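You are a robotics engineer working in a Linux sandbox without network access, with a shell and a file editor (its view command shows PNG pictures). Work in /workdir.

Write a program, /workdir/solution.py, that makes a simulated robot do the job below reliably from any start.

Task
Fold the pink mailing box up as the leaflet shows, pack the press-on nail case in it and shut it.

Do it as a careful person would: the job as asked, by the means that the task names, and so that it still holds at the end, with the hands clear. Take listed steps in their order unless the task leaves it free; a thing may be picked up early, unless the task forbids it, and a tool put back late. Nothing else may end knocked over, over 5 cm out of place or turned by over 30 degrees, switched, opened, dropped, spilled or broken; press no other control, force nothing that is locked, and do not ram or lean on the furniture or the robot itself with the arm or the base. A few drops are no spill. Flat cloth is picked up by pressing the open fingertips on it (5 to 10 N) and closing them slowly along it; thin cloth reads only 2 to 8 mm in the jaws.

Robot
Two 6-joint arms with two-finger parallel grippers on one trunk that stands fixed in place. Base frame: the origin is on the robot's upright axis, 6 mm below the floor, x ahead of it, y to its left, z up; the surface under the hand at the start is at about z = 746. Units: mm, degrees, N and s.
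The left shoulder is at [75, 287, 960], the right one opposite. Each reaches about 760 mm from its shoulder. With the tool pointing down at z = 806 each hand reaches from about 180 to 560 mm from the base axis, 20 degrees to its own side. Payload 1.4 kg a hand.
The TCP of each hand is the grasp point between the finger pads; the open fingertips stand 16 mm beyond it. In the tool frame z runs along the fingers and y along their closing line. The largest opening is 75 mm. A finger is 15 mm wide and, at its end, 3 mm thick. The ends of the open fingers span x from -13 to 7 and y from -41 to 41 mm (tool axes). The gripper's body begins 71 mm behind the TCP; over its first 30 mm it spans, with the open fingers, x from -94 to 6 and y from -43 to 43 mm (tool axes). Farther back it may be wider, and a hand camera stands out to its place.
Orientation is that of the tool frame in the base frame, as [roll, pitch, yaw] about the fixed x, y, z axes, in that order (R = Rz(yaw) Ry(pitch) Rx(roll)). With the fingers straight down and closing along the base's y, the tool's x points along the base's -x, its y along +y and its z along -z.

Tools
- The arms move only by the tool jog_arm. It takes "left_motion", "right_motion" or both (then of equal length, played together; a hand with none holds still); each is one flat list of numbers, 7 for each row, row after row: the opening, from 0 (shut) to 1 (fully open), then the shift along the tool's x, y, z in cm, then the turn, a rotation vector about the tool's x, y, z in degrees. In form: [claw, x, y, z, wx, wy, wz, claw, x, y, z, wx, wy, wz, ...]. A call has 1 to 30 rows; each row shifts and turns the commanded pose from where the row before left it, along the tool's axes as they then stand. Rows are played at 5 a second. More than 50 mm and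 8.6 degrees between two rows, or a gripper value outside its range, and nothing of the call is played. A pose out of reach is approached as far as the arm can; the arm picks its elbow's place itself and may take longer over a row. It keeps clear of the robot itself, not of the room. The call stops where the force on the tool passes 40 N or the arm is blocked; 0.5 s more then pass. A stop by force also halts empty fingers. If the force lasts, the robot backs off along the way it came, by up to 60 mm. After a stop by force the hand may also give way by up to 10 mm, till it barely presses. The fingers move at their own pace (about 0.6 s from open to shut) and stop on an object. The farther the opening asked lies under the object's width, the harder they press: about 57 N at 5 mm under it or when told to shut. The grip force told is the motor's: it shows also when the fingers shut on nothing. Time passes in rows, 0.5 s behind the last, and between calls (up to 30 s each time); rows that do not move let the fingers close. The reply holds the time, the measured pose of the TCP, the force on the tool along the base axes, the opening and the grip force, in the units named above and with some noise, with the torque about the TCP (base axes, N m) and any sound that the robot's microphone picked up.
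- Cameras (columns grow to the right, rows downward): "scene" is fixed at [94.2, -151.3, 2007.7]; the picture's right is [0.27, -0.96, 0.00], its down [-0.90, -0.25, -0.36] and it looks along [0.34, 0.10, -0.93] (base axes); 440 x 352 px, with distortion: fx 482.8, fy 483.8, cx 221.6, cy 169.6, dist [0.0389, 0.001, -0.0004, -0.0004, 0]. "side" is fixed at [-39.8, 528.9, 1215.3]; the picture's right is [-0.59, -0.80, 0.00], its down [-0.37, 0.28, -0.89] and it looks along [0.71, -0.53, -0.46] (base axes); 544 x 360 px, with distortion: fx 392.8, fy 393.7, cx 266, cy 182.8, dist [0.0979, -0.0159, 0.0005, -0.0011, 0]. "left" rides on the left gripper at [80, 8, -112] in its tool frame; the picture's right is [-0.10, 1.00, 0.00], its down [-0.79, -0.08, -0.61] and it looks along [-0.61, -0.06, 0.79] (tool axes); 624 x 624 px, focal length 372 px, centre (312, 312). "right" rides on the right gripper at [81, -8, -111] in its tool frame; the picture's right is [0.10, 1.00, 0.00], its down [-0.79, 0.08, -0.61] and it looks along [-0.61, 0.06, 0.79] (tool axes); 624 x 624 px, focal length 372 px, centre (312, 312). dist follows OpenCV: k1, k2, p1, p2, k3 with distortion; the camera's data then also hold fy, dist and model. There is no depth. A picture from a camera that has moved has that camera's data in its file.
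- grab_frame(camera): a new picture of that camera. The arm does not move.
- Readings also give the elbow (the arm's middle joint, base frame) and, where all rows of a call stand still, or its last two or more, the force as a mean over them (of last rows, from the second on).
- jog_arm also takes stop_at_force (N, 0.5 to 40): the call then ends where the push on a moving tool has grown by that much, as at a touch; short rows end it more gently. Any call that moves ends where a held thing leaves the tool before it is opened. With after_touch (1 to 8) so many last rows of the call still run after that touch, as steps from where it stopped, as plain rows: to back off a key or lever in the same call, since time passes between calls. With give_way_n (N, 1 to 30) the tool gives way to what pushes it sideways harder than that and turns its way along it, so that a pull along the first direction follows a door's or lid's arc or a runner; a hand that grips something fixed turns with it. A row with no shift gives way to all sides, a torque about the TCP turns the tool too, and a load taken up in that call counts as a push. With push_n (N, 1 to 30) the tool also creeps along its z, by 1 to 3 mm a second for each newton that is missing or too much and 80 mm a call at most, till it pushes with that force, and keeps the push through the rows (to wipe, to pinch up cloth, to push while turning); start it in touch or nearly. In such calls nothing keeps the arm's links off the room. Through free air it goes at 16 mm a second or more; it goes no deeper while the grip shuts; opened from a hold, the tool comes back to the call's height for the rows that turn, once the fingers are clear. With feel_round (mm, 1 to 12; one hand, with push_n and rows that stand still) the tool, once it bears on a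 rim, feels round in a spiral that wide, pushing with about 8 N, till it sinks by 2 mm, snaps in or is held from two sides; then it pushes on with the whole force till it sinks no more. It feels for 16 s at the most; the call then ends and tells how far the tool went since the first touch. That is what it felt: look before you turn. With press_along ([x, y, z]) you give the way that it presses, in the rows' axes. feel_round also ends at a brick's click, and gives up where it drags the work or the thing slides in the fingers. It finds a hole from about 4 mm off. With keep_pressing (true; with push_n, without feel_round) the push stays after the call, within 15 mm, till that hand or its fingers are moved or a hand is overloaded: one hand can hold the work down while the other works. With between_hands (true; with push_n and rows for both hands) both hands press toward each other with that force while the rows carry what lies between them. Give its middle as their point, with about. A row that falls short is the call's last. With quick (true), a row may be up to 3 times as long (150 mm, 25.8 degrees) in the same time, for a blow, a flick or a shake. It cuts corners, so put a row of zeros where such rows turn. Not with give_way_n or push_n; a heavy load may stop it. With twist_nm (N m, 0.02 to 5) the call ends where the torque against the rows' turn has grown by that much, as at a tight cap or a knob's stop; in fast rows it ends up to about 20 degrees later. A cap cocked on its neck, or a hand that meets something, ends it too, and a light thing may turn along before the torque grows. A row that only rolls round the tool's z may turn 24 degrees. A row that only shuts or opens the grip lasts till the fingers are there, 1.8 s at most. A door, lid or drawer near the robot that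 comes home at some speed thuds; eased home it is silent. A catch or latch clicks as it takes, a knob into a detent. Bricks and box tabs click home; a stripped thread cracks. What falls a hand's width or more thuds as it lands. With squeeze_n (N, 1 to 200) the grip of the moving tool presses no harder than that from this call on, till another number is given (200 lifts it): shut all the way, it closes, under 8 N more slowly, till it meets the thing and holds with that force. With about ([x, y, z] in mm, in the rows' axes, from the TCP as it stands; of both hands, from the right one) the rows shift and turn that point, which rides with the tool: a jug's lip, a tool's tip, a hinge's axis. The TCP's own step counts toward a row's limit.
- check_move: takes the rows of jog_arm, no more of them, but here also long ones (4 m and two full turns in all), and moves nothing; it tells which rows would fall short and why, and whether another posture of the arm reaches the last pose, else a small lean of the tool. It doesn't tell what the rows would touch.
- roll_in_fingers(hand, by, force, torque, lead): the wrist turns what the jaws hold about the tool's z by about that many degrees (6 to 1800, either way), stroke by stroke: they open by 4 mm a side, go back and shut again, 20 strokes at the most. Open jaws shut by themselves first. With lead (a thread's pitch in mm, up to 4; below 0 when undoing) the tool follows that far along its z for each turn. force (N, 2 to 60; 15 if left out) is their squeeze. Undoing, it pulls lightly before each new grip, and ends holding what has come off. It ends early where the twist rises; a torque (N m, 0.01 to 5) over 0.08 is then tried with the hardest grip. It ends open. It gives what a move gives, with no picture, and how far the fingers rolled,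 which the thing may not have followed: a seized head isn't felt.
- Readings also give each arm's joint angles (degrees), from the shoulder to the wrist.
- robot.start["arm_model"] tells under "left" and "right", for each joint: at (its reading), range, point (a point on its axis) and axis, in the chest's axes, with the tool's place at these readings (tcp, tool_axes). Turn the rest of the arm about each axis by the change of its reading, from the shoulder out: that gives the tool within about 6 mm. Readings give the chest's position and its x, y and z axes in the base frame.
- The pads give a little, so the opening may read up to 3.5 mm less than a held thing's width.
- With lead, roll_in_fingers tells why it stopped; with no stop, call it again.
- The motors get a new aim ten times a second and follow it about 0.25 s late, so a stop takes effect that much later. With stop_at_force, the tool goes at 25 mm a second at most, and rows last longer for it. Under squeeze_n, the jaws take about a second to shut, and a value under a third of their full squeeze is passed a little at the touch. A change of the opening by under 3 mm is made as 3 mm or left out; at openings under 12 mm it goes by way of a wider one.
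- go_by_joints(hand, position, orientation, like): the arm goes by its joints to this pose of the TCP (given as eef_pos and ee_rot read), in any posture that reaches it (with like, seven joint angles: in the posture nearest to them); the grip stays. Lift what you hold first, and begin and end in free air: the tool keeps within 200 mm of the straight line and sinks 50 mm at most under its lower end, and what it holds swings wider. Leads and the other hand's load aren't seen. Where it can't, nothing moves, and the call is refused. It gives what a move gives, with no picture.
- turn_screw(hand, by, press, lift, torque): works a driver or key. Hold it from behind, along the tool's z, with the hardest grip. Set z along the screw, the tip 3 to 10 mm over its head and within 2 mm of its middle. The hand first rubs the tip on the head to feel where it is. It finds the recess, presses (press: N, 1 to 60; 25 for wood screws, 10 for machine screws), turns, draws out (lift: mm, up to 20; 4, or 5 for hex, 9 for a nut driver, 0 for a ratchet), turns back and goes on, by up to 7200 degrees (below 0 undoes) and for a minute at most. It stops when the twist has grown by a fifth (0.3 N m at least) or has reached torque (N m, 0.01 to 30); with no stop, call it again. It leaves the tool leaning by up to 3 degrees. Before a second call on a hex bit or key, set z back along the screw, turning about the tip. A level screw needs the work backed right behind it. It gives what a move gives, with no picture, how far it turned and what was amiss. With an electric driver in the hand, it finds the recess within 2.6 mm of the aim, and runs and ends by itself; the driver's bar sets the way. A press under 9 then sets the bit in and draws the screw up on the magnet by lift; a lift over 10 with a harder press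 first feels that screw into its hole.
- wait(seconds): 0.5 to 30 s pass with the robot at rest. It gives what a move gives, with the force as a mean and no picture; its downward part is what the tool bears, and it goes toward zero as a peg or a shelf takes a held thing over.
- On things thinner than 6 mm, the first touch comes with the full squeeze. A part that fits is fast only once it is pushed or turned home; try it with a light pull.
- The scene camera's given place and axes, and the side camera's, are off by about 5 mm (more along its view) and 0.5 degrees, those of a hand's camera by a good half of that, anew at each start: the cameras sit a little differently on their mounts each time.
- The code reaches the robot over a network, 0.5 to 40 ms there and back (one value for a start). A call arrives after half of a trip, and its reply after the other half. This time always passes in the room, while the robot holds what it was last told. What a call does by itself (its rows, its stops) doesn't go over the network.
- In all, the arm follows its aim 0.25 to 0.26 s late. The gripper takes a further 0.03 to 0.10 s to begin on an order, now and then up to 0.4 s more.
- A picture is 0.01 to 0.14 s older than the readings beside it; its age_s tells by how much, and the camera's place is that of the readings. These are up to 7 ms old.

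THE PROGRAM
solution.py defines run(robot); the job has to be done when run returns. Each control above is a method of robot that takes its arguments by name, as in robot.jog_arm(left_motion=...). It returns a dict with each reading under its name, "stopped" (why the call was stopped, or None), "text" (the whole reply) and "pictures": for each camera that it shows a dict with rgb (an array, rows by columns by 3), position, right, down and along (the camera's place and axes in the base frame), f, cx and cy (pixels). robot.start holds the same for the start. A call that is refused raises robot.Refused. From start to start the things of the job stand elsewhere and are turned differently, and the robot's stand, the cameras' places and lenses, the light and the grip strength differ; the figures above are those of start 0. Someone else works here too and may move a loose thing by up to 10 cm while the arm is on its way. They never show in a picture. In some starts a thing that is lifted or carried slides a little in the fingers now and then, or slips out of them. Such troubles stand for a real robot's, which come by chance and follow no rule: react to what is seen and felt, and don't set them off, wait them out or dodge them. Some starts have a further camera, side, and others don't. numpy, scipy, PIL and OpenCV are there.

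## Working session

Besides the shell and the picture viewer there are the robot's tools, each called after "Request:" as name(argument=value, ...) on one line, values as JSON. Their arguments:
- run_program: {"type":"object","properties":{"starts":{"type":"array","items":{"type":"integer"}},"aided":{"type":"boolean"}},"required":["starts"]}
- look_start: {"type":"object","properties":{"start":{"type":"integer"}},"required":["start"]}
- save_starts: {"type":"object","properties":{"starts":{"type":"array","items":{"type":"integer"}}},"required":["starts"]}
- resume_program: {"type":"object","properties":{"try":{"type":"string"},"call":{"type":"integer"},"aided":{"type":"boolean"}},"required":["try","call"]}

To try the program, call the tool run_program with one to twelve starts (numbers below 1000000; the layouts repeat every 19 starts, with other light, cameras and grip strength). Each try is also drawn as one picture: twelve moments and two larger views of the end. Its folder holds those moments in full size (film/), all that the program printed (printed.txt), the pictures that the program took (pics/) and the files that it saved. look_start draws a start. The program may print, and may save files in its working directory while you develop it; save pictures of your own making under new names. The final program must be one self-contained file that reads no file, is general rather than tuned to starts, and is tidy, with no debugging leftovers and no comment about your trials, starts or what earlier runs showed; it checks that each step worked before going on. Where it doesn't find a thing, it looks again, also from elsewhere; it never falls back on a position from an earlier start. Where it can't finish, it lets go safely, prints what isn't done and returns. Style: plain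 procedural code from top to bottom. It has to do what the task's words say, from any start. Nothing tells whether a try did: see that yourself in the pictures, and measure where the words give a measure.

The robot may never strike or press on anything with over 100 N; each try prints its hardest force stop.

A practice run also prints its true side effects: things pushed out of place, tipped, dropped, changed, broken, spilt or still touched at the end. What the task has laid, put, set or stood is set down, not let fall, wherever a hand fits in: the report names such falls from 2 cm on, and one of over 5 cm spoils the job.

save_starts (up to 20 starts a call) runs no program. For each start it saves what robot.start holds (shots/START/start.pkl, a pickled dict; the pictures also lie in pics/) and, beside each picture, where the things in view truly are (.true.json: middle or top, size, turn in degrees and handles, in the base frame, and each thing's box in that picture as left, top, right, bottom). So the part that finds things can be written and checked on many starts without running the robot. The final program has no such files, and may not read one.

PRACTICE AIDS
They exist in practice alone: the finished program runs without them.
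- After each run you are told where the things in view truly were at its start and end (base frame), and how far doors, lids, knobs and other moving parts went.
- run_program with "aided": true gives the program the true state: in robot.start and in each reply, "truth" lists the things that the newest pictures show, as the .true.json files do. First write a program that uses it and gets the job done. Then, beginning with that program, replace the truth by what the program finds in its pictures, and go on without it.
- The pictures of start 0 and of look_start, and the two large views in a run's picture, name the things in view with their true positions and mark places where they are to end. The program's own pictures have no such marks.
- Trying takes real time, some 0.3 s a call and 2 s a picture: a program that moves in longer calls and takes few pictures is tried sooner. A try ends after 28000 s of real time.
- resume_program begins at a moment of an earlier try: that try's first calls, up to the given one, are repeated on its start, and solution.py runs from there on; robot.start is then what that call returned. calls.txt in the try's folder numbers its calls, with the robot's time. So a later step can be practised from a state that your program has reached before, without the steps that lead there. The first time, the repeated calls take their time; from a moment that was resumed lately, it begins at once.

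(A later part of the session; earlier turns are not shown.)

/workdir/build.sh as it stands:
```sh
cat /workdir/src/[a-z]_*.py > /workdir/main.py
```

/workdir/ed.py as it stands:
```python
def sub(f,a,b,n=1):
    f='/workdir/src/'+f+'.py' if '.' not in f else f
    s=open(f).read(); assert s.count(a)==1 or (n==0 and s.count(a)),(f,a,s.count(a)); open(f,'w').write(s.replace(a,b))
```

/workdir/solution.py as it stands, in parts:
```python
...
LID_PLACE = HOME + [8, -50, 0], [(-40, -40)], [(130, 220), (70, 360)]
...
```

Request:
run_program(starts=[86,87,88,89,90,91,92,93,94])

```text
start 86: the program ran to its end; ended at 1075 s after 503 calls; force stops 0; side effects: none; picture: runs/105_start86/film.png
truly, at the start (base frame, mm): pink mailing box middle [484.0, -33.0, 749.0], turned 30.0 degrees; press-on nail case middle [634.0, -296.0, 759.0], turned -87.0 degrees; pink mailing box inside top [483.0, -32.0, 751.0], turned 30.0 degrees; pink mailing box left front ear middle [437.0, -168.0, 749.0], turned to -0.0 degrees (shut 90.0, open 0.0); pink mailing box left side middle [390.0, -88.0, 749.0], turned to 0.0 degrees (shut 90.0, open 0.0); pink mailing box left back ear middle [345.0, -10.0, 749.0], turned to 0.0 degrees (shut 90.0, open 0.0); pink mailing box front wall middle [530.0, -112.0, 749.0], turned to -0.0 degrees (shut 90.0, open 0.0); pink mailing box lid flap middle [354.0, 189.0, 749.0], turned to 0.0 degrees (shut 90.0, open 0.0); pink mailing box wall top middle [542.0, -133.0, 749.0], turned to -0.0 degrees (shut 90.0, open 0.0); pink mailing box inner wall middle [555.0, -154.0, 749.0], turned to 0.0 degrees (shut 90.0, open 0.0); teal towel middle [537.0, 539.0, 776.0], its own corners [[451.0, 636.0, 748.0], [554.0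, 536.0, 748.0], [669.0, 521.0, 748.0], [484.0, 580.0, 812.0]], 17% lying open; pink mailing box back wall middle [438.0, 45.0, 749.0], turned to -0.0 degrees (shut 90.0, open 0.0); pink mailing box left lid wing middle [309.0, 72.0, 749.0], turned to 0.0 degrees (shut 90.0, open 0.0); pink mailing box right lid wing middle [478.0, 171.0, 749.0], turned to 0.0 degrees (shut 90.0, open 0.0); pink mailing box lid middle [395.0, 119.0, 749.0], turned to 0.0 degrees (shut 90.0, open 0.0); pink mailing box right front ear middle [624.0, -59.0, 749.0], turned to -0.0 degrees (shut 90.0, open 0.0)
truly, at the end (base frame, mm): pink mailing box middle [424.0, -19.0, 749.0], turned 15.0 degrees; press-on nail case middle [422.0, -15.0, 762.0], turned 16.0 degrees; pink mailing box inside top [424.0, -17.0, 751.0], turned 15.0 degrees; pink mailing box left front ear middle [383.0, -97.0, 771.0], turned to 89.5 degrees (shut 90.0, open 0.0); pink mailing box wall top middle [441.0, -83.0, 792.0], turned to 89.0 degrees (shut 90.0, open 0.0); pink mailing box front wall middle [442.0, -86.0, 771.0], turned to 89.3 degrees (shut 90.0, open 0.0); pink mailing box inner wall middle [440.0, -79.0, 771.0], turned to 90.0 degrees (shut 90.0, open 0.0); pink mailing box lid flap middle [439.0, -74.0, 771.0], turned to 85.2 degrees (shut 90.0, open 0.0); pink mailing box left side middle [340.0, -40.0, 771.0], turned to 89.4 degrees (shut 90.0, open 0.0); pink mailing box left lid wing middle [346.0, -34.0, 774.0], turned to 97.1 degrees (shut 90.0, open 0.0); pink mailing box back wall middle [407.0, 49.0, 771.0], turned to 87.2 degrees (shut 90.0, open 0.0); pink mailing box left back ear middle [348.0, 30.0, 771.0], turned to 89.3 degrees (shut 90.0, open 0.0); pink mailing box right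 back ear middle [468.0, 61.0, 771.0], turned to 89.5 degrees (shut 90.0, open 0.0); pink mailing box lid middle [423.0, -12.0, 790.0], turned to 94.4 degrees (shut 90.0, open 0.0); pink mailing box right front ear middle [499.0, -67.0, 771.0], turned to 89.5 degrees (shut 90.0, open 0.0); teal towel middle [537.0, 539.0, 776.0], its own corners [[451.0, 636.0, 748.0], [554.0, 536.0, 748.0], [669.0, 521.0, 748.0], [484.0, 580.0, 812.0]], 17% lying open
truly, parts that move: pink mailing box left front ear turns from 90 (shut) to 0 (open) degrees: -0 at the start, -26.2 to 172 on the way, 89.5 at the end; pink mailing box left side turns from 90 (shut) to 0 (open) degrees: 0 at the start, 0 to 145.6 on the way, 89.4 at the end; pink mailing box left back ear turns from 90 (shut) to 0 (open) degrees: 0 at the start, -26.2 to 172 on the way, 89.3 at the end; pink mailing box front wall turns from 90 (shut) to 0 (open) degrees: -0 at the start, -0.3 to 91.3 on the way, 89.3 at the end; pink mailing box lid flap turns from 90 (shut) to 0 (open) degrees: 0 at the start, 0 to 129.3 on the way, 85.2 at the end; pink mailing box wall top turns from 90 (shut) to 0 (open) degrees: -0 at the start, -0.4 to 93 on the way, 89 at the end; pink mailing box inner wall turns from 90 (shut) to 0 (open) degrees: 0 at the start, -0.1 to 124.5 on the way, 90 at the end; pink mailing box back wall turns from 90 (shut) to 0 (open) degrees: -0 at the start, -0.6 to 90.7 on the way, 87.2 at the end

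start 87: the program ran to its end; ended at 1124 s after 537 calls; force stops 1, the hardest at 40 N; side effects: none; picture: runs/105_start87/film.png
truly, at the start (base frame, mm): pink mailing box middle [525.0, 154.0, 745.0], turned 16.0 degrees; press-on nail case middle [633.0, -125.0, 754.0], turned -11.0 degrees; pink mailing box inside top [525.0, 155.0, 746.0], turned 16.0 degrees; pink mailing box left back ear middle [397.0, 211.0, 745.0], turned to 0.0 degrees (shut 90.0, open 0.0); pink mailing box left lid wing middle [382.0, 299.0, 745.0], turned to 0.0 degrees (shut 90.0, open 0.0); pink mailing box left side middle [421.0, 124.0, 745.0], turned to 0.0 degrees (shut 90.0, open 0.0); pink mailing box back wall middle [500.0, 241.0, 745.0], turned to -0.0 degrees (shut 90.0, open 0.0); pink mailing box lid middle [477.0, 323.0, 745.0], turned to 0.0 degrees (shut 90.0, open 0.0); pink mailing box lid flap middle [455.0, 401.0, 745.0], turned to 0.0 degrees (shut 90.0, open 0.0); pink mailing box left front ear middle [447.0, 35.0, 745.0], turned to -0.0 degrees (shut 90.0, open 0.0); pink mailing box front wall middle [550.0, 67.0, 745.0], turned to -0.0 degrees (shut 90.0, open 0.0); pink mailing box right lid wing middle [571.0, 353.0, 745.0], turned to 0.0 degrees (shut 90.0, open 0.0); pink mailing box right back ear middle [604.0, 270.0, 745.0], turned to 0.0 degrees (shut 90.0, open 0.0); pink mailing box wall top middle [557.0, 43.0, 745.0], turned to -0.0 degrees (shut 90.0, open 0.0); pink mailing box right side middle [629.0, 184.0, 745.0], turned to 0.0 degrees (shut 90.0, open 0.0); pink mailing box inner wall middle [564.0, 19.0, 745.0], turned to 0.0 degrees (shut 90.0, open 0.0)
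truly, at the end (base frame, mm): pink mailing box middle [436.0, 14.0, 745.0], turned 12.0 degrees; press-on nail case middle [442.0, 21.0, 757.0], turned 10.0 degrees; pink mailing box inside top [435.0, 16.0, 746.0], turned 12.0 degrees; pink mailing box left back ear middle [360.0, 65.0, 766.0], turned to 89.3 degrees (shut 90.0, open 0.0); pink mailing box left front ear middle [392.0, -63.0, 767.0], turned to 89.5 degrees (shut 90.0, open 0.0); pink mailing box back wall middle [420.0, 83.0, 766.0], turned to 87.1 degrees (shut 90.0, open 0.0); pink mailing box wall top middle [450.0, -50.0, 788.0], turned to 84.4 degrees (shut 90.0, open 0.0); pink mailing box right back ear middle [482.0, 92.0, 766.0], turned to 89.4 degrees (shut 90.0, open 0.0); pink mailing box front wall middle [451.0, -53.0, 766.0], turned to 89.3 degrees (shut 90.0, open 0.0); pink mailing box inner wall middle [449.0, -46.0, 767.0], turned to 94.6 degrees (shut 90.0, open 0.0); pink mailing box lid flap middle [448.0, -42.0, 769.0], turned to 86.1 degrees (shut 90.0, open 0.0); pink mailing box lid middle [434.0, 21.0, 787.0], turned to 93.5 degrees (shut 90.0, open 0.0); pink mailing box left side middle [351.0, -4.0, 766.0], turned to 89.2 degrees (shut 90.0, open 0.0); pink mailing box left lid wing middle [357.0, 1.0, 771.0], turned to 97.9 degrees (shut 90.0, open 0.0); pink mailing box right front ear middle [508.0, -37.0, 767.0], turned to 89.5 degrees (shut 90.0, open 0.0); pink mailing box right lid wing middle [513.0, 36.0, 771.0], turned to 96.1 degrees (shut 90.0, open 0.0)
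truly, parts that move: pink mailing box left back ear turns from 90 (shut) to 0 (open) degrees: 0 at the start, -9.9 to 172 on the way, 89.3 at the end; pink mailing box left lid wing turns from 90 (shut) to 0 (open) degrees: 0 at the start, 0 to 172 on the way, 97.9 at the end; pink mailing box left side turns from 90 (shut) to 0 (open) degrees: 0 at the start, 0 to 139.2 on the way, 89.2 at the end; pink mailing box back wall turns from 90 (shut) to 0 (open) degrees: -0 at the start, -0.6 to 90.8 on the way, 87.1 at the end; pink mailing box lid turns from 90 (shut) to 0 (open) degrees: 0 at the start, -0.4 to 93.5 on the way, 93.5 at the end; pink mailing box lid flap turns from 90 (shut) to 0 (open) degrees: 0 at the start, 0 to 133.2 on the way, 86.1 at the end; pink mailing box left front ear turns from 90 (shut) to 0 (open) degrees: -0 at the start, -10 to 172 on the way, 89.5 at the end; pink mailing box front wall turns from 90 (shut) to 0 (open) degrees: -0 at the start, -0.1 to 92.1 on the way, 89.3 at the end
Trouble with making room: the case has moved out of reach
Trouble with the right side: left hand, stopped in row 4 (left hand): the force on the tool passed its limit at 40 N (the readings are from after the stop); the commanded pose is now the measured one

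start 88: the program ran to its end; ended at 1047 s after 501 calls; force stops 0; side effects: none; picture: runs/105_start88/film.png
truly, at the start (base frame, mm): pink mailing box middle [442.0, 228.0, 742.0], turned 76.0 degrees; press-on nail case middle [663.0, -12.0, 752.0], turned -56.0 degrees; pink mailing box inside top [440.0, 229.0, 744.0], turned 76.0 degrees; pink mailing box lid middle [270.0, 270.0, 742.0], turned to 0.0 degrees (shut 90.0, open 0.0); pink mailing box back wall middle [354.0, 250.0, 742.0], turned to -0.0 degrees (shut 90.0, open 0.0); pink mailing box left lid wing middle [245.0, 175.0, 742.0], turned to 0.0 degrees (shut 90.0, open 0.0); pink mailing box right lid wing middle [291.0, 366.0, 742.0], turned to 0.0 degrees (shut 90.0, open 0.0); pink mailing box lid flap middle [192.0, 289.0, 742.0], turned to 0.0 degrees (shut 90.0, open 0.0); pink mailing box left back ear middle [329.0, 145.0, 742.0], turned to 0.0 degrees (shut 90.0, open 0.0); pink mailing box right back ear middle [380.0, 354.0, 742.0], turned to 0.0 degrees (shut 90.0, open 0.0); pink mailing box left side middle [416.0, 123.0, 742.0], turned to 0.0 degrees (shut 90.0, open 0.0); pink mailing box right side middle [467.0, 334.0, 742.0], turned to 0.0 degrees (shut 90.0, open 0.0); pink mailing box front wall middle [530.0, 207.0, 742.0], turned to -0.0 degrees (shut 90.0, open 0.0); pink mailing box left front ear middle [507.0, 102.0, 742.0], turned to -0.0 degrees (shut 90.0, open 0.0); pink mailing box wall top middle [554.0, 201.0, 742.0], turned to -0.0 degrees (shut 90.0, open 0.0); pink mailing box right front ear middle [557.0, 312.0, 742.0], turned to -0.0 degrees (shut 90.0, open 0.0)
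truly, at the end (base frame, mm): pink mailing box middle [430.0, 3.0, 742.0], turned 15.0 degrees; press-on nail case middle [426.0, 12.0, 755.0], turned 13.0 degrees; pink mailing box inside top [429.0, 5.0, 744.0], turned 15.0 degrees; pink mailing box left front ear middle [389.0, -76.0, 764.0], turned to 89.5 degrees (shut 90.0, open 0.0); pink mailing box back wall middle [412.0, 71.0, 764.0], turned to 87.2 degrees (shut 90.0, open 0.0); pink mailing box left back ear middle [352.0, 51.0, 764.0], turned to 89.4 degrees (shut 90.0, open 0.0); pink mailing box wall top middle [447.0, -61.0, 786.0], turned to 81.8 degrees (shut 90.0, open 0.0); pink mailing box front wall middle [447.0, -64.0, 764.0], turned to 89.4 degrees (shut 90.0, open 0.0); pink mailing box right back ear middle [473.0, 83.0, 764.0], turned to 89.7 degrees (shut 90.0, open 0.0); pink mailing box inner wall middle [446.0, -57.0, 765.0], turned to 97.1 degrees (shut 90.0, open 0.0); pink mailing box lid flap middle [444.0, -53.0, 766.0], turned to 85.7 degrees (shut 90.0, open 0.0); pink mailing box left side middle [346.0, -19.0, 764.0], turned to 89.4 degrees (shut 90.0, open 0.0); pink mailing box left lid wing middle [351.0, -13.0, 768.0], turned to 97.7 degrees (shut 90.0, open 0.0); leaflet middle [594.0, 493.0, 874.0], turned -55.0 degrees; pink mailing box lid middle [428.0, 10.0, 784.0], turned to 93.9 degrees (shut 90.0, open 0.0); pink mailing box right front ear middle [504.0, -45.0, 764.0], turned to 89.5 degrees (shut 90.0, open 0.0)
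truly, parts that move: pink mailing box lid turns from 90 (shut) to 0 (open) degrees: 0 at the start, -0.1 to 93.9 on the way, 93.9 at the end; pink mailing box back wall turns from 90 (shut) to 0 (open) degrees: -0 at the start, -0.6 to 90.7 on the way, 87.2 at the end; pink mailing box left lid wing turns from 90 (shut) to 0 (open) degrees: 0 at the start, 0 to 172 on the way, 97.7 at the end; pink mailing box right lid wing turns from 90 (shut) to 0 (open) degrees: 0 at the start, 0 to 172 on the way, 94.7 at the end; pink mailing box lid flap turns from 90 (shut) to 0 (open) degrees: 0 at the start, 0 to 132 on the way, 85.7 at the end; pink mailing box left back ear turns from 90 (shut) to 0 (open) degrees: 0 at the start, -8 to 172 on the way, 89.4 at the end; pink mailing box right back ear turns from 90 (shut) to 0 (open) degrees: 0 at the start, -5.6 to 172 on the way, 89.7 at the end; pink mailing box left side turns from 90 (shut) to 0 (open) degrees: 0 at the start, 0 to 138.1 on the way, 89.4 at the end

start 89: the program ran to its end; ended at 997 s after 485 calls; force stops 0; side effects: none; picture: runs/105_start89/film.png
truly, at the start (base frame, mm): pink mailing box middle [491.0, 120.0, 749.0], turned 30.0 degrees; press-on nail case middle [615.0, -239.0, 759.0], turned -152.0 degrees; pink mailing box inside top [490.0, 121.0, 751.0], turned 30.0 degrees; pink mailing box lid flap middle [363.0, 343.0, 749.0], turned to 0.0 degrees (shut 90.0, open 0.0); pink mailing box lid middle [403.0, 273.0, 749.0], turned to 0.0 degrees (shut 90.0, open 0.0); pink mailing box left lid wing middle [317.0, 227.0, 749.0], turned to 0.0 degrees (shut 90.0, open 0.0); pink mailing box right lid wing middle [487.0, 324.0, 749.0], turned to 0.0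 degrees (shut 90.0, open 0.0); teal towel middle [491.0, 672.0, 776.0], its own corners [[401.0, 766.0, 749.0], [508.0, 670.0, 749.0], [623.0, 659.0, 749.0], [437.0, 711.0, 813.0]], 17% lying open; pink mailing box back wall middle [446.0, 199.0, 749.0], turned to -0.0 degrees (shut 90.0, open 0.0); pink mailing box left back ear middle [353.0, 144.0, 749.0], turned to 0.0 degrees (shut 90.0, open 0.0); pink mailing box right back ear middle [540.0, 252.0, 749.0], turned to 0.0 degrees (shut 90.0, open 0.0)
truly, at the end (base frame, mm): pink mailing box middle [427.0, -15.0, 749.0], turned 14.0 degrees; press-on nail case middle [428.0, -9.0, 762.0], turned -165.0 degrees; pink mailing box inside top [427.0, -13.0, 751.0], turned 14.0 degrees; pink mailing box left front ear middle [386.0, -94.0, 771.0], turned to 89.5 degrees (shut 90.0, open 0.0); pink mailing box wall top middle [444.0, -79.0, 792.0], turned to 90.9 degrees (shut 90.0, open 0.0); pink mailing box front wall middle [444.0, -82.0, 771.0], turned to 89.3 degrees (shut 90.0, open 0.0); pink mailing box inner wall middle [443.0, -75.0, 771.0], turned to 88.2 degrees (shut 90.0, open 0.0); pink mailing box lid flap middle [442.0, -71.0, 772.0], turned to 85.4 degrees (shut 90.0, open 0.0); pink mailing box left side middle [343.0, -37.0, 771.0], turned to 89.4 degrees (shut 90.0, open 0.0); pink mailing box back wall middle [410.0, 53.0, 771.0], turned to 87.2 degrees (shut 90.0, open 0.0); pink mailing box left lid wing middle [349.0, -30.0, 775.0], turned to 98.2 degrees (shut 90.0, open 0.0); pink mailing box left back ear middle [350.0, 33.0, 771.0], turned to 89.3 degrees (shut 90.0, open 0.0); pink mailing box right back ear middle [471.0, 64.0, 771.0], turned to 89.3 degrees (shut 90.0, open 0.0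); pink mailing box lid middle [425.0, -8.0, 791.0], turned to 94.1 degrees (shut 90.0, open 0.0); pink mailing box right front ear middle [501.0, -64.0, 771.0], turned to 89.5 degrees (shut 90.0, open 0.0); leaflet middle [683.0, 327.0, 880.0], turned -51.0 degrees
truly, parts that move: pink mailing box lid flap turns from 90 (shut) to 0 (open) degrees: 0 at the start, 0 to 129.9 on the way, 85.4 at the end; pink mailing box lid turns from 90 (shut) to 0 (open) degrees: 0 at the start, 0 to 94.1 on the way, 94.1 at the end; pink mailing box left lid wing turns from 90 (shut) to 0 (open) degrees: 0 at the start, 0 to 172 on the way, 98.2 at the end; pink mailing box right lid wing turns from 90 (shut) to 0 (open) degrees: 0 at the start, 0 to 172 on the way, 97 at the end; pink mailing box back wall turns from 90 (shut) to 0 (open) degrees: -0 at the start, -0.6 to 90.8 on the way, 87.2 at the end; pink mailing box left back ear turns from 90 (shut) to 0 (open) degrees: 0 at the start, -9.5 to 172 on the way, 89.3 at the end; pink mailing box right back ear turns from 90 (shut) to 0 (open) degrees: 0 at the start, -9.2 to 172 on the way, 89.3 at the end; pink mailing box left side turns from 90 (shut) to 0 (open) degrees: 0 at the start, 0 to 139.1 on the way, 89.4 at the end

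start 90: the program ran to its end; ended at 1067 s after 503 calls; force stops 0; side effects: none; picture: runs/105_start90/film.png
truly, at the start (base frame, mm): pink mailing box middle [461.0, 160.0, 749.0], turned 53.0 degrees; press-on nail case middle [627.0, -75.0, 759.0], turned -6.0 degrees; pink mailing box inside top [460.0, 161.0, 751.0], turned 53.0 degrees; pink mailing box lid middle [321.0, 267.0, 749.0], turned to 0.0 degrees (shut 90.0, open 0.0); pink mailing box back wall middle [389.0, 215.0, 749.0], turned to -0.0 degrees (shut 90.0, open 0.0); pink mailing box left lid wing middle [259.0, 190.0, 749.0], turned to 0.0 degrees (shut 90.0, open 0.0); pink mailing box left back ear middle [324.0, 129.0, 749.0], turned to 0.0 degrees (shut 90.0, open 0.0); pink mailing box lid flap middle [256.0, 316.0, 749.0], turned to 0.0 degrees (shut 90.0, open 0.0); pink mailing box right lid wing middle [378.0, 346.0, 749.0], turned to 0.0 degrees (shut 90.0, open 0.0); pink mailing box right back ear middle [455.0, 300.0, 749.0], turned to 0.0 degrees (shut 90.0, open 0.0); pink mailing box left side middle [396.0, 74.0, 749.0], turned to 0.0 degrees (shut 90.0, open 0.0); pink mailing box left front ear middle [470.0, 18.0, 749.0], turned to -0.0 degrees (shut 90.0, open 0.0); pink mailing box right side middle [527.0, 246.0, 749.0], turned to 0.0 degrees (shut 90.0, open 0.0); pink mailing box front wall middle [533.0, 105.0, 749.0], turned to -0.0 degrees (shut 90.0, open 0.0); leaflet middle [526.0, 471.0, 881.0], turned -41.0 degrees; pink mailing box wall top middle [553.0, 90.0, 749.0], turned to -0.0 degrees (shut 90.0, open 0.0)
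truly, at the end (base frame, mm): pink mailing box middle [437.0, -20.0, 749.0], turned 14.0 degrees; press-on nail case middle [439.0, -12.0, 762.0], turned 14.0 degrees; pink mailing box inside top [436.0, -18.0, 751.0], turned 14.0 degrees; pink mailing box left front ear middle [395.0, -99.0, 771.0], turned to 89.5 degrees (shut 90.0, open 0.0); leaflet middle [526.0, 471.0, 881.0], turned -41.0 degrees; pink mailing box wall top middle [453.0, -84.0, 793.0], turned to 89.5 degrees (shut 90.0, open 0.0); pink mailing box front wall middle [454.0, -87.0, 771.0], turned to 89.3 degrees (shut 90.0, open 0.0); pink mailing box left side middle [353.0, -41.0, 771.0], turned to 89.3 degrees (shut 90.0, open 0.0); pink mailing box inner wall middle [452.0, -80.0, 771.0], turned to 89.5 degrees (shut 90.0, open 0.0); pink mailing box left lid wing middle [358.0, -35.0, 775.0], turned to 97.3 degrees (shut 90.0, open 0.0); pink mailing box lid flap middle [451.0, -76.0, 772.0], turned to 85.5 degrees (shut 90.0, open 0.0); pink mailing box left back ear middle [360.0, 29.0, 771.0], turned to 89.3 degrees (shut 90.0, open 0.0); pink mailing box back wall middle [420.0, 48.0, 771.0], turned to 87.2 degrees (shut 90.0, open 0.0); pink mailing box right back ear middle [481.0, 59.0, 771.0], turned to 89.3 degrees (shut 90.0, open 0.0); pink mailing box lid middle [435.0, -13.0, 791.0], turned to 94.1 degrees (shut 90.0, open 0.0); pink mailing box right front ear middle [511.0, -69.0, 771.0], turned to 89.5 degrees (shut 90.0, open 0.0)
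truly, parts that move: pink mailing box lid turns from 90 (shut) to 0 (open) degrees: 0 at the start, 0 to 94.1 on the way, 94.1 at the end; pink mailing box back wall turns from 90 (shut) to 0 (open) degrees: -0 at the start, -0.6 to 90.8 on the way, 87.2 at the end; pink mailing box left lid wing turns from 90 (shut) to 0 (open) degrees: 0 at the start, 0 to 172 on the way, 97.3 at the end; pink mailing box left back ear turns from 90 (shut) to 0 (open) degrees: 0 at the start, -10.7 to 172 on the way, 89.3 at the end; pink mailing box lid flap turns from 90 (shut) to 0 (open) degrees: 0 at the start, 0 to 132.8 on the way, 85.5 at the end; pink mailing box right lid wing turns from 90 (shut) to 0 (open) degrees: 0 at the start, 0 to 172 on the way, 96.8 at the end; pink mailing box right back ear turns from 90 (shut) to 0 (open) degrees: 0 at the start, -19.7 to 172 on the way, 89.3 at the end; pink mailing box left side turns from 90 (shut) to 0 (open) degrees: 0 at the start, 0 to 139.5 on the way, 89.3 at the end
Trouble with packing the case: the case is not in the fingers

start 91: the program ran to its end; ended at 1004 s after 479 calls; force stops 0; side effects: none; picture: runs/105_start91/film.png
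truly, at the start (base frame, mm): pink mailing box middle [448.0, 145.0, 751.0], turned 174.0 degrees; press-on nail case middle [606.0, -134.0, 760.0], turned 26.0 degrees; pink mailing box inside top [448.0, 144.0, 752.0], turned 174.0 degrees; pink mailing box right front ear middle [350.0, 248.0, 751.0], turned to -0.0 degrees (shut 90.0, open 0.0); pink mailing box right side middle [341.0, 156.0, 751.0], turned to 0.0 degrees (shut 90.0, open 0.0); pink mailing box front wall middle [457.0, 236.0, 751.0], turned to -0.0 degrees (shut 90.0, open 0.0); pink mailing box wall top middle [460.0, 261.0, 751.0], turned to -0.0 degrees (shut 90.0, open 0.0); pink mailing box right back ear middle [332.0, 66.0, 751.0], turned to 0.0 degrees (shut 90.0, open 0.0); pink mailing box inner wall middle [462.0, 285.0, 751.0], turned to 0.0 degrees (shut 90.0, open 0.0); pink mailing box back wall middle [439.0, 55.0, 751.0], turned to -0.0 degrees (shut 90.0, open 0.0); pink mailing box right lid wing middle [333.0, -23.0, 751.0], turned to 0.0 degrees (shut 90.0, open 0.0); pink mailing box left front ear middle [565.0, 227.0, 751.0], turned to -0.0 degrees (shut 90.0, open 0.0); pink mailing box left side middle [556.0, 135.0, 751.0], turned to 0.0 degrees (shut 90.0, open 0.0); pink mailing box lid middle [431.0, -30.0, 751.0], turned to 0.0 degrees (shut 90.0, open 0.0); pink mailing box left back ear middle [547.0, 45.0, 751.0], turned to 0.0 degrees (shut 90.0, open 0.0); pink mailing box left lid wing middle [528.0, -42.0, 751.0], turned to 0.0 degrees (shut 90.0, open 0.0)
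truly, at the end (base frame, mm): pink mailing box middle [427.0, -25.0, 751.0], turned 16.0 degrees; press-on nail case middle [426.0, -20.0, 763.0], turned 18.0 degrees; pink mailing box inside top [426.0, -24.0, 752.0], turned 16.0 degrees; pink mailing box left front ear middle [388.0, -105.0, 772.0], turned to 89.5 degrees (shut 90.0, open 0.0); pink mailing box wall top middle [445.0, -89.0, 794.0], turned to 88.3 degrees (shut 90.0, open 0.0); pink mailing box front wall middle [446.0, -92.0, 772.0], turned to 89.3 degrees (shut 90.0, open 0.0); pink mailing box left side middle [343.0, -49.0, 772.0], turned to 89.4 degrees (shut 90.0, open 0.0); pink mailing box inner wall middle [444.0, -85.0, 773.0], turned to 90.7 degrees (shut 90.0, open 0.0); pink mailing box left lid wing middle [349.0, -43.0, 776.0], turned to 97.8 degrees (shut 90.0, open 0.0); pink mailing box lid flap middle [443.0, -81.0, 774.0], turned to 85.5 degrees (shut 90.0, open 0.0); pink mailing box back wall middle [407.0, 42.0, 772.0], turned to 87.2 degrees (shut 90.0, open 0.0); pink mailing box left back ear middle [348.0, 21.0, 772.0], turned to 89.4 degrees (shut 90.0, open 0.0); pink mailing box lid middle [425.0, -18.0, 792.0], turned to 94.1 degrees (shut 90.0, open 0.0); pink mailing box right back ear middle [468.0, 56.0, 772.0], turned to 89.3 degrees (shut 90.0, open 0.0); pink mailing box right front ear middle [502.0, -72.0, 772.0], turned to 89.5 degrees (shut 90.0, open 0.0); leaflet middle [639.0, 425.0, 882.0], turned -44.0 degrees
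truly, parts that move: pink mailing box right front ear turns from 90 (shut) to 0 (open) degrees: -0 at the start, -6.7 to 172 on the way, 89.5 at the end; pink mailing box right side turns from 90 (shut) to 0 (open) degrees: 0 at the start, 0 to 137.4 on the way, 89.4 at the end; pink mailing box front wall turns from 90 (shut) to 0 (open) degrees: -0 at the start, -0.1 to 91.4 on the way, 89.3 at the end; pink mailing box wall top turns from 90 (shut) to 0 (open) degrees: -0 at the start, -0.3 to 92.5 on the way, 88.3 at the end; pink mailing box right back ear turns from 90 (shut) to 0 (open) degrees: 0 at the start, -6.7 to 172 on the way, 89.3 at the end; pink mailing box inner wall turns from 90 (shut) to 0 (open) degrees: 0 at the start, -0.1 to 124.8 on the way, 90.7 at the end; pink mailing box back wall turns from 90 (shut) to 0 (open) degrees: -0 at the start, -0.5 to 90.7 on the way, 87.2 at the end; pink mailing box right lid wing turns from 90 (shut) to 0 (open) degrees: 0 at the start, 0 to 172 on the way, 97.3 at the end

start 92: the program ran to its end; ended at 1025 s after 488 calls; force stops 0; side effects: none; picture: runs/105_start92/film.png
truly, at the start (base frame, mm): pink mailing box middle [347.0, 76.0, 744.0], turned 40.0 degrees; press-on nail case middle [381.0, -203.0, 754.0], turned 118.0 degrees; pink mailing box inside top [346.0, 77.0, 746.0], turned 40.0 degrees; pink mailing box back wall middle [288.0, 145.0, 744.0], turned to -0.0 degrees (shut 90.0, open 0.0); pink mailing box right back ear middle [371.0, 214.0, 744.0], turned to 0.0 degrees (shut 90.0, open 0.0); pink mailing box left back ear middle [206.0, 74.0, 744.0], turned to 0.0 degrees (shut 90.0, open 0.0); pink mailing box right side middle [429.0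, 146.0, 744.0], turned to 0.0 degrees (shut 90.0, open 0.0); pink mailing box left side middle [265.0, 6.0, 744.0], turned to 0.0 degrees (shut 90.0, open 0.0); pink mailing box lid middle [233.0, 210.0, 744.0], turned to 0.0 degrees (shut 90.0, open 0.0); pink mailing box left front ear middle [325.0, -65.0, 744.0], turned to -0.0 degrees (shut 90.0, open 0.0); pink mailing box front wall middle [406.0, 7.0, 744.0], turned to -0.0 degrees (shut 90.0, open 0.0); pink mailing box right lid wing middle [306.0, 276.0, 744.0], turned to 0.0 degrees (shut 90.0, open 0.0); pink mailing box left lid wing middle [156.0, 148.0, 744.0], turned to 0.0 degrees (shut 90.0, open 0.0); pink mailing box wall top middle [422.0, -12.0, 744.0], turned to -0.0 degrees (shut 90.0, open 0.0); pink mailing box right front ear middle [489.0, 75.0, 744.0], turned to -0.0 degrees (shut 90.0, open 0.0); pink mailing box inner wall middle [438.0, -31.0, 744.0], turned to 0.0 degrees (shut 90.0, open 0.0)
truly, at the end (base frame, mm): pink mailing box middle [430.0, -25.0, 744.0], turned 14.0 degrees; press-on nail case middle [426.0, -18.0, 757.0], turned -166.0 degrees; pink mailing box inside top [429.0, -24.0, 746.0], turned 14.0 degrees; pink mailing box left front ear middle [387.0, -103.0, 766.0], turned to 89.5 degrees (shut 90.0, open 0.0); pink mailing box wall top middle [445.0, -89.0, 787.0], turned to 88.7 degrees (shut 90.0, open 0.0); pink mailing box front wall middle [446.0, -93.0, 766.0], turned to 89.3 degrees (shut 90.0, open 0.0); pink mailing box inner wall middle [444.0, -86.0, 766.0], turned to 90.4 degrees (shut 90.0, open 0.0); pink mailing box lid flap middle [443.0, -81.0, 768.0], turned to 85.7 degrees (shut 90.0, open 0.0); pink mailing box left side middle [345.0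, -46.0, 766.0], turned to 89.5 degrees (shut 90.0, open 0.0); pink mailing box left lid wing middle [351.0, -40.0, 770.0], turned to 97.3 degrees (shut 90.0, open 0.0); pink mailing box back wall middle [413.0, 43.0, 766.0], turned to 87.2 degrees (shut 90.0, open 0.0); pink mailing box left back ear middle [353.0, 24.0, 766.0], turned to 89.3 degrees (shut 90.0, open 0.0); pink mailing box lid middle [428.0, -18.0, 786.0], turned to 93.8 degrees (shut 90.0, open 0.0); pink mailing box right front ear middle [503.0, -75.0, 766.0], turned to 89.5 degrees (shut 90.0, open 0.0); pink mailing box right back ear middle [474.0, 54.0, 766.0], turned to 89.3 degrees (shut 90.0, open 0.0); leaflet middle [668.0, 216.0, 875.0], turned -60.0 degrees
truly, parts that move: pink mailing box back wall turns from 90 (shut) to 0 (open) degrees: -0 at the start, -0.6 to 90.8 on the way, 87.2 at the end; pink mailing box right back ear turns from 90 (shut) to 0 (open) degrees: 0 at the start, -8.9 to 172 on the way, 89.3 at the end; pink mailing box left back ear turns from 90 (shut) to 0 (open) degrees: 0 at the start, -10.6 to 172 on the way, 89.3 at the end; pink mailing box right side turns from 90 (shut) to 0 (open) degrees: 0 at the start, 0 to 140 on the way, 89.4 at the end; pink mailing box left side turns from 90 (shut) to 0 (open) degrees: 0 at the start, 0 to 139.1 on the way, 89.5 at the end; pink mailing box lid turns from 90 (shut) to 0 (open) degrees: 0 at the start, 0 to 93.8 on the way, 93.8 at the end; pink mailing box left front ear turns from 90 (shut) to 0 (open) degrees: -0 at the start, -10.6 to 172 on the way, 89.5 at the end; pink mailing box front wall turns from 90 (shut) to 0 (open) degrees: -0 at the start, -0.2 to 90.9 on the way, 89.3 at the end

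start 93: the program ran to its end; ended at 995 s after 480 calls; force stops 0; side effects: none; picture: runs/105_start93/film.png
truly, at the start (base frame, mm): pink mailing box middle [475.0, 105.0, 739.0], turned 59.0 degrees; press-on nail case middle [604.0, -135.0, 749.0], turned 54.0 degrees; pink mailing box inside top [474.0, 106.0, 741.0], turned 59.0 degrees; pink mailing box lid middle [324.0, 196.0, 739.0], turned to 0.0 degrees (shut 90.0, open 0.0); pink mailing box back wall middle [398.0, 152.0, 739.0], turned to -0.0 degrees (shut 90.0, open 0.0); pink mailing box right lid wing middle [373.0, 281.0, 739.0], turned to 0.0 degrees (shut 90.0, open 0.0); pink mailing box lid flap middle [255.0, 238.0, 739.0], turned to 0.0 degrees (shut 90.0, open 0.0); pink mailing box left lid wing middle [272.0, 113.0, 739.0], turned to 0.0 degrees (shut 90.0, open 0.0); pink mailing box right back ear middle [454.0, 244.0, 739.0], turned to 0.0 degrees (shut 90.0, open 0.0); pink mailing box left back ear middle [343.0, 59.0, 739.0], turned to 0.0 degrees (shut 90.0, open 0.0); pink mailing box right side middle [531.0, 198.0, 739.0], turned to 0.0 degrees (shut 90.0, open 0.0); pink mailing box left side middle [420.0, 12.0, 739.0], turned to 0.0 degrees (shut 90.0, open 0.0); pink mailing box front wall middle [553.0, 58.0, 739.0], turned to -0.0 degrees (shut 90.0, open 0.0); leaflet middle [620.0, 360.0, 870.0], turned -41.0 degrees; pink mailing box right front ear middle [611.0, 150.0, 739.0], turned to -0.0 degrees (shut 90.0, open 0.0); pink mailing box wall top middle [575.0, 45.0, 739.0], turned to -0.0 degrees (shut 90.0, open 0.0)
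truly, at the end (base frame, mm): pink mailing box middle [436.0, -21.0, 739.0], turned 14.0 degrees; press-on nail case middle [436.0, -15.0, 752.0], turned 14.0 degrees; pink mailing box inside top [436.0, -20.0, 741.0], turned 14.0 degrees; pink mailing box left front ear middle [394.0, -99.0, 761.0], turned to 89.5 degrees (shut 90.0, open 0.0); pink mailing box wall top middle [452.0, -85.0, 782.0], turned to 90.5 degrees (shut 90.0, open 0.0); pink mailing box front wall middle [453.0, -89.0, 761.0], turned to 89.3 degrees (shut 90.0, open 0.0); pink mailing box left side middle [352.0, -42.0, 761.0], turned to 89.4 degrees (shut 90.0, open 0.0); pink mailing box inner wall middle [451.0, -82.0, 761.0], turned to 88.6 degrees (shut 90.0, open 0.0); pink mailing box lid flap middle [450.0, -77.0, 762.0], turned to 85.5 degrees (shut 90.0, open 0.0); pink mailing box left lid wing middle [358.0, -36.0, 765.0], turned to 98.1 degrees (shut 90.0, open 0.0); leaflet middle [620.0, 360.0, 870.0], turned -41.0 degrees; pink mailing box left back ear middle [360.0, 28.0, 761.0], turned to 89.3 degrees (shut 90.0, open 0.0); pink mailing box back wall middle [420.0, 47.0, 761.0], turned to 87.2 degrees (shut 90.0, open 0.0); pink mailing box right back ear middle [481.0, 58.0, 761.0], turned to 89.6 degrees (shut 90.0, open 0.0); pink mailing box lid middle [435.0, -14.0, 781.0], turned to 94.1 degrees (shut 90.0, open 0.0); pink mailing box right front ear middle [510.0, -71.0, 761.0], turned to 89.5 degrees (shut 90.0, open 0.0)
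truly, parts that move: pink mailing box lid turns from 90 (shut) to 0 (open) degrees: 0 at the start, 0 to 94.1 on the way, 94.1 at the end; pink mailing box back wall turns from 90 (shut) to 0 (open) degrees: -0 at the start, -0.6 to 90.7 on the way, 87.2 at the end; pink mailing box right lid wing turns from 90 (shut) to 0 (open) degrees: 0 at the start, 0 to 172 on the way, 91.8 at the end; pink mailing box lid flap turns from 90 (shut) to 0 (open) degrees: 0 at the start, 0 to 133.3 on the way, 85.5 at the end; pink mailing box left lid wing turns from 90 (shut) to 0 (open) degrees: 0 at the start, 0 to 172 on the way, 98.1 at the end; pink mailing box right back ear turns from 90 (shut) to 0 (open) degrees: 0 at the start, -8.2 to 172 on the way, 89.6 at the end; pink mailing box left back ear turns from 90 (shut) to 0 (open) degrees: 0 at the start, -15.9 to 172 on the way, 89.3 at the end; pink mailing box right side turns from 90 (shut) to 0 (open) degrees: 0 at the start, 0 to 138.2 on the way, 89.6 at the end

start 94: the program ran to its end; ended at 1050 s after 489 calls; force stops 0; side effects: none; picture: runs/105_start94/film.png
truly, at the start (base frame, mm): pink mailing box middle [474.0, 229.0, 734.0], turned 64.0 degrees; press-on nail case middle [647.0, -19.0, 743.0], turned -146.0 degrees; pink mailing box inside top [473.0, 230.0, 735.0], turned 64.0 degrees; pink mailing box lid middle [315.0, 306.0, 734.0], turned to 0.0 degrees (shut 90.0, open 0.0); pink mailing box left lid wing middle [270.0, 219.0, 734.0], turned to 0.0 degrees (shut 90.0, open 0.0); pink mailing box back wall middle [392.0, 269.0, 734.0], turned to -0.0 degrees (shut 90.0, open 0.0); pink mailing box lid flap middle [242.0, 341.0, 734.0], turned to 0.0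 degrees (shut 90.0, open 0.0); pink mailing box left back ear middle [346.0, 171.0, 734.0], turned to 0.0 degrees (shut 90.0, open 0.0); pink mailing box right lid wing middle [356.0, 395.0, 734.0], turned to 0.0 degrees (shut 90.0, open 0.0); pink mailing box right back ear middle [440.0, 366.0, 734.0], turned to 0.0 degrees (shut 90.0, open 0.0); pink mailing box left side middle [427.0, 132.0, 734.0], turned to 0.0 degrees (shut 90.0, open 0.0); pink mailing box right side middle [521.0, 327.0, 734.0], turned to 0.0 degrees (shut 90.0, open 0.0); pink mailing box front wall middle [556.0, 190.0, 734.0], turned to -0.0 degrees (shut 90.0, open 0.0); pink mailing box left front ear middle [511.0, 92.0, 734.0], turned to -0.0 degrees (shut 90.0, open 0.0); pink mailing box wall top middle [578.0, 179.0, 734.0], turned to -0.0 degrees (shut 90.0, open 0.0); pink mailing box right front ear middle [605.0, 286.0, 734.0], turned to -0.0 degrees (shut 90.0, open 0.0)
truly, at the end (base frame, mm): pink mailing box middle [416.0, -13.0, 734.0], turned 10.0 degrees; press-on nail case middle [413.0, -7.0, 746.0], turned -169.0 degrees; pink mailing box inside top [415.0, -11.0, 735.0], turned 10.0 degrees; pink mailing box left front ear middle [369.0, -88.0, 755.0], turned to 89.5 degrees (shut 90.0, open 0.0); pink mailing box wall top middle [428.0, -78.0, 777.0], turned to 88.6 degrees (shut 90.0, open 0.0); pink mailing box front wall middle [428.0, -81.0, 755.0], turned to 89.3 degrees (shut 90.0, open 0.0); pink mailing box lid flap middle [426.0, -69.0, 760.0], turned to 86.7 degrees (shut 90.0, open 0.0); pink mailing box inner wall middle [427.0, -74.0, 756.0], turned to 90.4 degrees (shut 90.0, open 0.0); pink mailing box left back ear middle [343.0, 41.0, 755.0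], turned to 89.3 degrees (shut 90.0, open 0.0); pink mailing box back wall middle [403.0, 56.0, 755.0], turned to 87.1 degrees (shut 90.0, open 0.0); pink mailing box left side middle [330.0, -28.0, 755.0], turned to 89.4 degrees (shut 90.0, open 0.0); pink mailing box left lid wing middle [336.0, -23.0, 761.0], turned to 96.9 degrees (shut 90.0, open 0.0); pink mailing box right back ear middle [465.0, 64.0, 755.0], turned to 89.3 degrees (shut 90.0, open 0.0); pink mailing box right front ear middle [486.0, -67.0, 755.0], turned to 89.5 degrees (shut 90.0, open 0.0); pink mailing box lid middle [414.0, -6.0, 777.0], turned to 92.7 degrees (shut 90.0, open 0.0); leaflet middle [655.0, 460.0, 865.0], turned -60.0 degrees
truly, parts that move: pink mailing box lid turns from 90 (shut) to 0 (open) degrees: 0 at the start, -0.1 to 92.7 on the way, 92.7 at the end; pink mailing box left lid wing turns from 90 (shut) to 0 (open) degrees: 0 at the start, 0 to 172 on the way, 96.9 at the end; pink mailing box back wall turns from 90 (shut) to 0 (open) degrees: -0 at the start, -0.5 to 90.7 on the way, 87.1 at the end; pink mailing box lid flap turns from 90 (shut) to 0 (open) degrees: 0 at the start, 0 to 115.7 on the way, 86.7 at the end; pink mailing box left back ear turns from 90 (shut) to 0 (open) degrees: 0 at the start, -12.9 to 172 on the way, 89.3 at the end; pink mailing box right lid wing turns from 90 (shut) to 0 (open) degrees: 0 at the start, 0 to 172 on the way, 96.5 at the end; pink mailing box right back ear turns from 90 (shut) to 0 (open) degrees: 0 at the start, -8.2 to 172 on the way, 89.3 at the end; pink mailing box left side turns from 90 (shut) to 0 (open) degrees: 0 at the start, 0 to 140.6 on the way, 89.4 at the end
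```

```bash
cd /workdir; cmp final.py solution.py && echo same; cat whole.py; cat lg7.py; grep -n '#dev' src/*.py | cut -c1-170; cat ed.py
```

```text
same
import sys; sys.path.insert(0,'/workdir')
from dev import *
@guard
def run(robot):
    begin(robot); todo(0,99,4); let_go(); s4('end')
import pickle,numpy as np,sys
np.set_printoptions(precision=0,suppress=True,linewidth=200)
L=pickle.load(open('runs/%s/log.pkl'%sys.argv[1],'rb')); a,b=map(int,sys.argv[2:4])
f=lambda v:' '.join('%.0f'%x for x in v)
for r in L:
    if a<=r['n']<=b: print(r['n'],' | '.join('%s p %s F %s q %s'%(h[0],f(r[h+'_eef_pos']),f(r[h+'_wrist_force']),f(np.delete(r[h+'_joint angles'],2))) for h in sys.argv[4:]))
src/b_see.py:314:    S.dev.looked(hand, cam, hidden, fit)  #dev
src/c_find.py:42:    S.dev.score = score  #dev
src/c_find.py:76:    S.dev.score = score  #dev
src/d_move.py:54:            print('  stop', S.robot.n, trouble)  #dev
src/d_move.py:83:        if solve(hand, *pose)[1] < 0 and i == len(poses) - 1: print('  unreachable', S.robot.n, hand[0], '%.0f' % solve(hand, *pose)[1])  #dev
src/d_move.py:184:    if scores.max() < 7: print('  low score %.0f (%.0f)' % (scores.max(), tight[scores.argmax()]))  #dev
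src/f_fold.py:54:        S.dev.add('%.0f/%.0f' % (S.dev.angles()[name], width(hand)))  #dev
src/f_fold.py:72:        S.dev.flush('  %s %s fan%d est %.0f true %.0f' % (name, hand[0], fan, angle, S.dev.angles()[name]))  #dev
src/f_fold.py:79:            S.dev.add(str((at(hand, toe(width(hand))) - crease) @ np.c_[outward, UP]))  #dev
src/f_fold.py:83:            S.dev.add('L%.0f' % outer_load())  #dev
src/f_fold.py:162:        S.dev.add('w%.1f' % width(hand))  #dev
src/f_fold.py:172:        S.dev.flush('  drew %s %d/%d %s' % (hand[0], count, len(stations), p)); S.dev.state('   to', goal)  #dev
src/f_fold.py:227:    S.dev.add('max %.0f side %.0f w %.0f' % (S.dev.angles()[name], S.dev.angles()['side' + name[-1]], width(hand)))  #dev
src/f_fold.py:234:    S.dev.flush('  %s est %.0f true %.0f' % (name, S.angle[name], S.dev.angles()[name]))  #dev
src/f_fold.py:290:    S.dev.s2('arc')  #dev
src/f_fold.py:302:        S.dev.s2('over %.0f' % z)  #dev
src/f_fold.py:310:    S.dev.s2('pinch')  #dev
src/f_fold.py:314:    S.dev.s2('pinch')  #dev
src/f_fold.py:319:    S.dev.mark('pinched')  #dev
src/f_fold.py:331:        S.dev.s2('press %s' % at(LEFT).round(), LEFT)  #dev
src/f_fold.py:337:                S.dev.s2('press %s' % at(LEFT).round(), LEFT)  #dev
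src/f_fold.py:355:                S.dev.s2('  pinch')  #dev
src/g_case.py:37:        print('  case', hand[0], '%.2f' % S.dev.score, shift, S.dev.case_error())  #dev
src/g_case.py:69:    print('  shift case', S.case, spot, hand, count, R[:, 2])  #dev
src/g_case.py:125:    print('  packed %.2f' % S.dev.score, seen_from_box(S.case, ZERO)[0], S.dev.case_error())  #dev
src/h_lid.py:30:    S.dev.s2('gripped')  #dev
src/h_lid.py:33:    S.dev.s2('tipped')  #dev
src/h_lid.py:37:    S.dev.s2('down')  #dev
src/h_lid.py:41:    S.dev.s2('bent')  #dev
src/h_lid.py:43:    S.dev.s2('open')  #dev
src/h_lid.py:66:    S.dev.state('  check')  #dev
src/h_lid.py:94:        S.dev.s4('tuck %d %s %s %s L %s' % (turn, p.round()[1:], (at(RIGHT) - p).round(), S.strain[RIGHT].round(), at(LEFT, heel).round()))  #dev
src/h_lid.py:146:        print('  bend %.0f turn %.1f' % (flap_bend(), turn))  #dev
src/h_lid.py:154:    S.dev.s4('off')  #dev
src/h_lid.py:179:        S.dev.s4('press %s %s' % (at(RIGHT).round(), S.strain[RIGHT]))  #dev
src/z_run.py:47:            S.dev.state('  trouble')  #dev
src/z_run.py:48:            S.dev.troubles += 1  #dev
src/z_run.py:49:            if S.dev.troubles > S.dev.patience: raise SystemError('stop')  #dev
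def sub(f,a,b,n=1):
    f='/workdir/src/'+f+'.py' if '.' not in f else f
    s=open(f).read(); assert s.count(a)==1 or (n==0 and s.count(a)),(f,a,s.count(a)); open(f,'w').write(s.replace(a,b))
```

```bash
cd /workdir; python3 - <<'P'
from ed import sub
sub('z_run', """            ('packing the case', LID_PLACE, pack_case),
            ('raising the lid', LID_PLACE, raise_lid),
""", """            ('raising the lid', LID_PLACE, raise_lid),
            ('packing the case', LID_PLACE, pack_case),
""")
P
sh build.sh; cat dev.py; cp whole.py solution.py; ls /workdir/*.png /workdir/tmp/*leaf* 2>/dev/null | head
```

```text
import os,sys,pickle,numpy as np,cv2
os.system('sh /workdir/build.sh') if 0 else None
import main
from main import *
np.set_printoptions(precision=1,suppress=True,linewidth=200)
TRUE={'front':'front wall','top':'wall top','inner':'inner wall','back':'back wall','lid':'lid','flap':'lid flap'}
for n,w in (('L','left'),('R','right')): TRUE.update({'side'+n:w+' side','fear'+n:w+' front ear','bear'+n:w+' back ear','wing'+n:w+' lid wing'})
class Spy:
    def __init__(s,robot): s.r=robot; s.n=0; s.T={}; s.log=[]; s.Refused=robot.Refused; s.start=robot.start; s.note(robot.start)
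    def note(s,r):
        for t in r.get('truth',[]): s.T[t['name'].replace('pink mailing box ','')]=t
    def __getattr__(s,k):
        def call(**kw):
            s.n+=1; r=getattr(s.r,k)(**kw); s.note(r)
            if k!='grab_frame': s.log.append({'n':s.n,**{k:v for k,v in r.items() if k!='pictures'}})
            for key in r:
                if 'sound' in key or 'hear' in key or 'micro' in key: print('  SOUND',s.n,key,r[key])
            return r
        return call
class Dev:
    s=''; verbose=0; keep=1; troubles=0; patience=3
    def s2(d,t,h=RIGHT): s2('  '+t,h)
    def s4(d,t): s4('  '+str(t))
    def case_error(d):
        c=S.robot.T.get('press-on nail case')
        return np.r_[S.case[:2]-c['centre'][:2],wrap(S.case[2]-c['yaw'],180)] if c else ''
    def angles(d): return {n:S.robot.T[t]['now'] if t in S.robot.T else 0 for n,t in TRUE.items()}
    def truebox(d):
        T=S.robot.T
        if not T: return np.zeros(4)
        p=vec(*T['back wall']['pivot'])-T['front wall']['pivot']; return np.r_[vec(*T['pink mailing box']['centre'])-1.5*UP,atan2(p[1],p[0])-90]
    def add(d,t): d.s+=' '+t
    def flush(d,t): print(t,d.s); d.s=''
    def state(d,*tag):
        print(*tag,'#%d'%S.robot.n,d.truebox().round(),'est',(S.x[BOX]-d.truebox()).round(),' '.join('%s=%.0f(%.0f)'%(n,a,S.angle[n]) for n,a in d.angles().items() if max(abs(a),abs(S.angle[n]))>2.5))
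    def looked(d,hand,cam,hidden,f):
        im=cam['rgb'][...,::-1].copy(); n=S.robot.n
        if d.keep: pickle.dump(dict(hand=hand,cam={k:v for k,v in cam.items() if k!='rgb'},true=d.angles(),S=snapshot(),reply={k:v for k,v in S.reply.items() if k!='pictures'}),open('look%03d.pkl'%n,'wb'))
        if f:
            o,B=box()
            for u in expected_edges(cam,frames({**S.angle,**f.angles},o+f.x[:3],rotation(f.x[3:6])@B),hidden)[2]: cv2.circle(im,tuple(((u-.5)*4).round().astype(int)),4,(0,255,0),-1,cv2.LINE_AA,2)
        cv2.imwrite('look%03d.jpg'%n,im[::-1,::-1] if hand in HANDS else im)
        if not f: print('  look',n,'none')
        elif d.verbose or f.share<.62 or f.count<45: print('  look',n,hand[0],'%.2f %d'%(f.share,f.count),f.x[:6])
def snapshot(): return {k:v for k,v in S.__dict__.items() if k not in('robot','reply','dev')}
def mark(name,loud=0): pickle.dump((S.robot.n,S.robot.T,snapshot()),open(name+'.pkl','wb')); (S.dev.state('MARK',name) if loud else print('  MARK',name,S.robot.n))
def save(): pickle.dump(S.robot.log,open('log.pkl','wb')); open('dev.txt','w').write('\n'.join(LOG)+'\n')
Dev.mark=staticmethod(mark)
def begin(robot,state=None):
    S.dev=Dev(); spy=Spy(robot)
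    if not state: return set_up(spy)
    S.robot=spy; S.reply=robot.start
    S.edges,S.carrier,S.packed,S.clicked,S.guesses,S.doubts,S.looks=NO_EDGES,None,False,False,[{}],[{}],dict.fromkeys(HANDS,9)
    S.robot.n,T,d=pickle.load(open('/workdir/runs/'+state+'.pkl','rb')); S.__dict__.update(d); S.robot.T={**T,**S.robot.T}
    if 'strain' not in d: S.strain=dict.fromkeys(HANDS,0)
    if 'last' not in d: S.last={h:(S.q[h],S.opening[h]) for h in HANDS}
def todo(a=0,b=99,patience=3):
    import traceback
    S.dev.patience=patience
    try:
        for i,st in enumerate(main.steps()):
            if a<=i<b: attempt(*st); mark('s%d'%i); S.dev.state('  done',st[0])
    except Exception as e:
        if not isinstance(e,SystemError): loud(traceback.format_exc()[-700:])
    save()
import builtins
LOG=[]
def loud(*a): builtins.print(*a); LOG.append(' '.join(map(str,a)))
def quiet(*a):
    t=' '.join(map(str,a)); LOG.append(t)
    if not t.startswith('  '): builtins.print(t[:200])
main.print=quiet
def s2(tag,hand=RIGHT):
    A=S.dev.angles(); print(tag,'w%.0f'%width(hand),'F',S.force[hand].dot(box()[1]).round(),'| %.0f %.0f %.0f | s %.0f %.0f e %.0f %.0f'%tuple(A[n] for n in ('front','top','inner','sideL','sideR','fearL','fearR')),S.dev.truebox()[[0,1,3]].round())
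def s4(tag):
    A=S.dev.angles(); print(tag,'| b %.0f l %.0f f %.0f w %.0f %.0f e %.0f %.0f s %.0f %.0f t %.0f'%tuple(A[n] for n in ('back','lid','flap','wingL','wingR','bearL','bearR','sideL','sideR','top')),S.dev.truebox().round())
print=quiet

_play=main.play
def trace(names,every=2,hands=HANDS,zmax=60):
    def play(hand,squeeze=None):
        Q=S.queue
        if hand not in hands or min(S_z(hand,q) for q,_ in Q)>zmax: return _play(hand,squeeze)
        for i in range(0,len(Q),every):
            S.queue=Q[i:i+every]; _play(hand,squeeze); A=S.dev.angles()
            print('    ',S.robot.n,hand[0],at(hand).round(),'w%.0f'%width(hand),' '.join('%.0f'%A[n] for n in names),'F',(box()[1].T@S.reply[hand+'_wrist_force']).round())
    main.play=play if names else _play
def S_z(hand,q):
    p,R=true_pose(hand,q); return (p+R@TIP-box()[0])[2]
def guard(f):
    def run(robot):
        import traceback
        try: f(robot)
        except Exception: loud(traceback.format_exc()[-500:])
        save()
    return run
```

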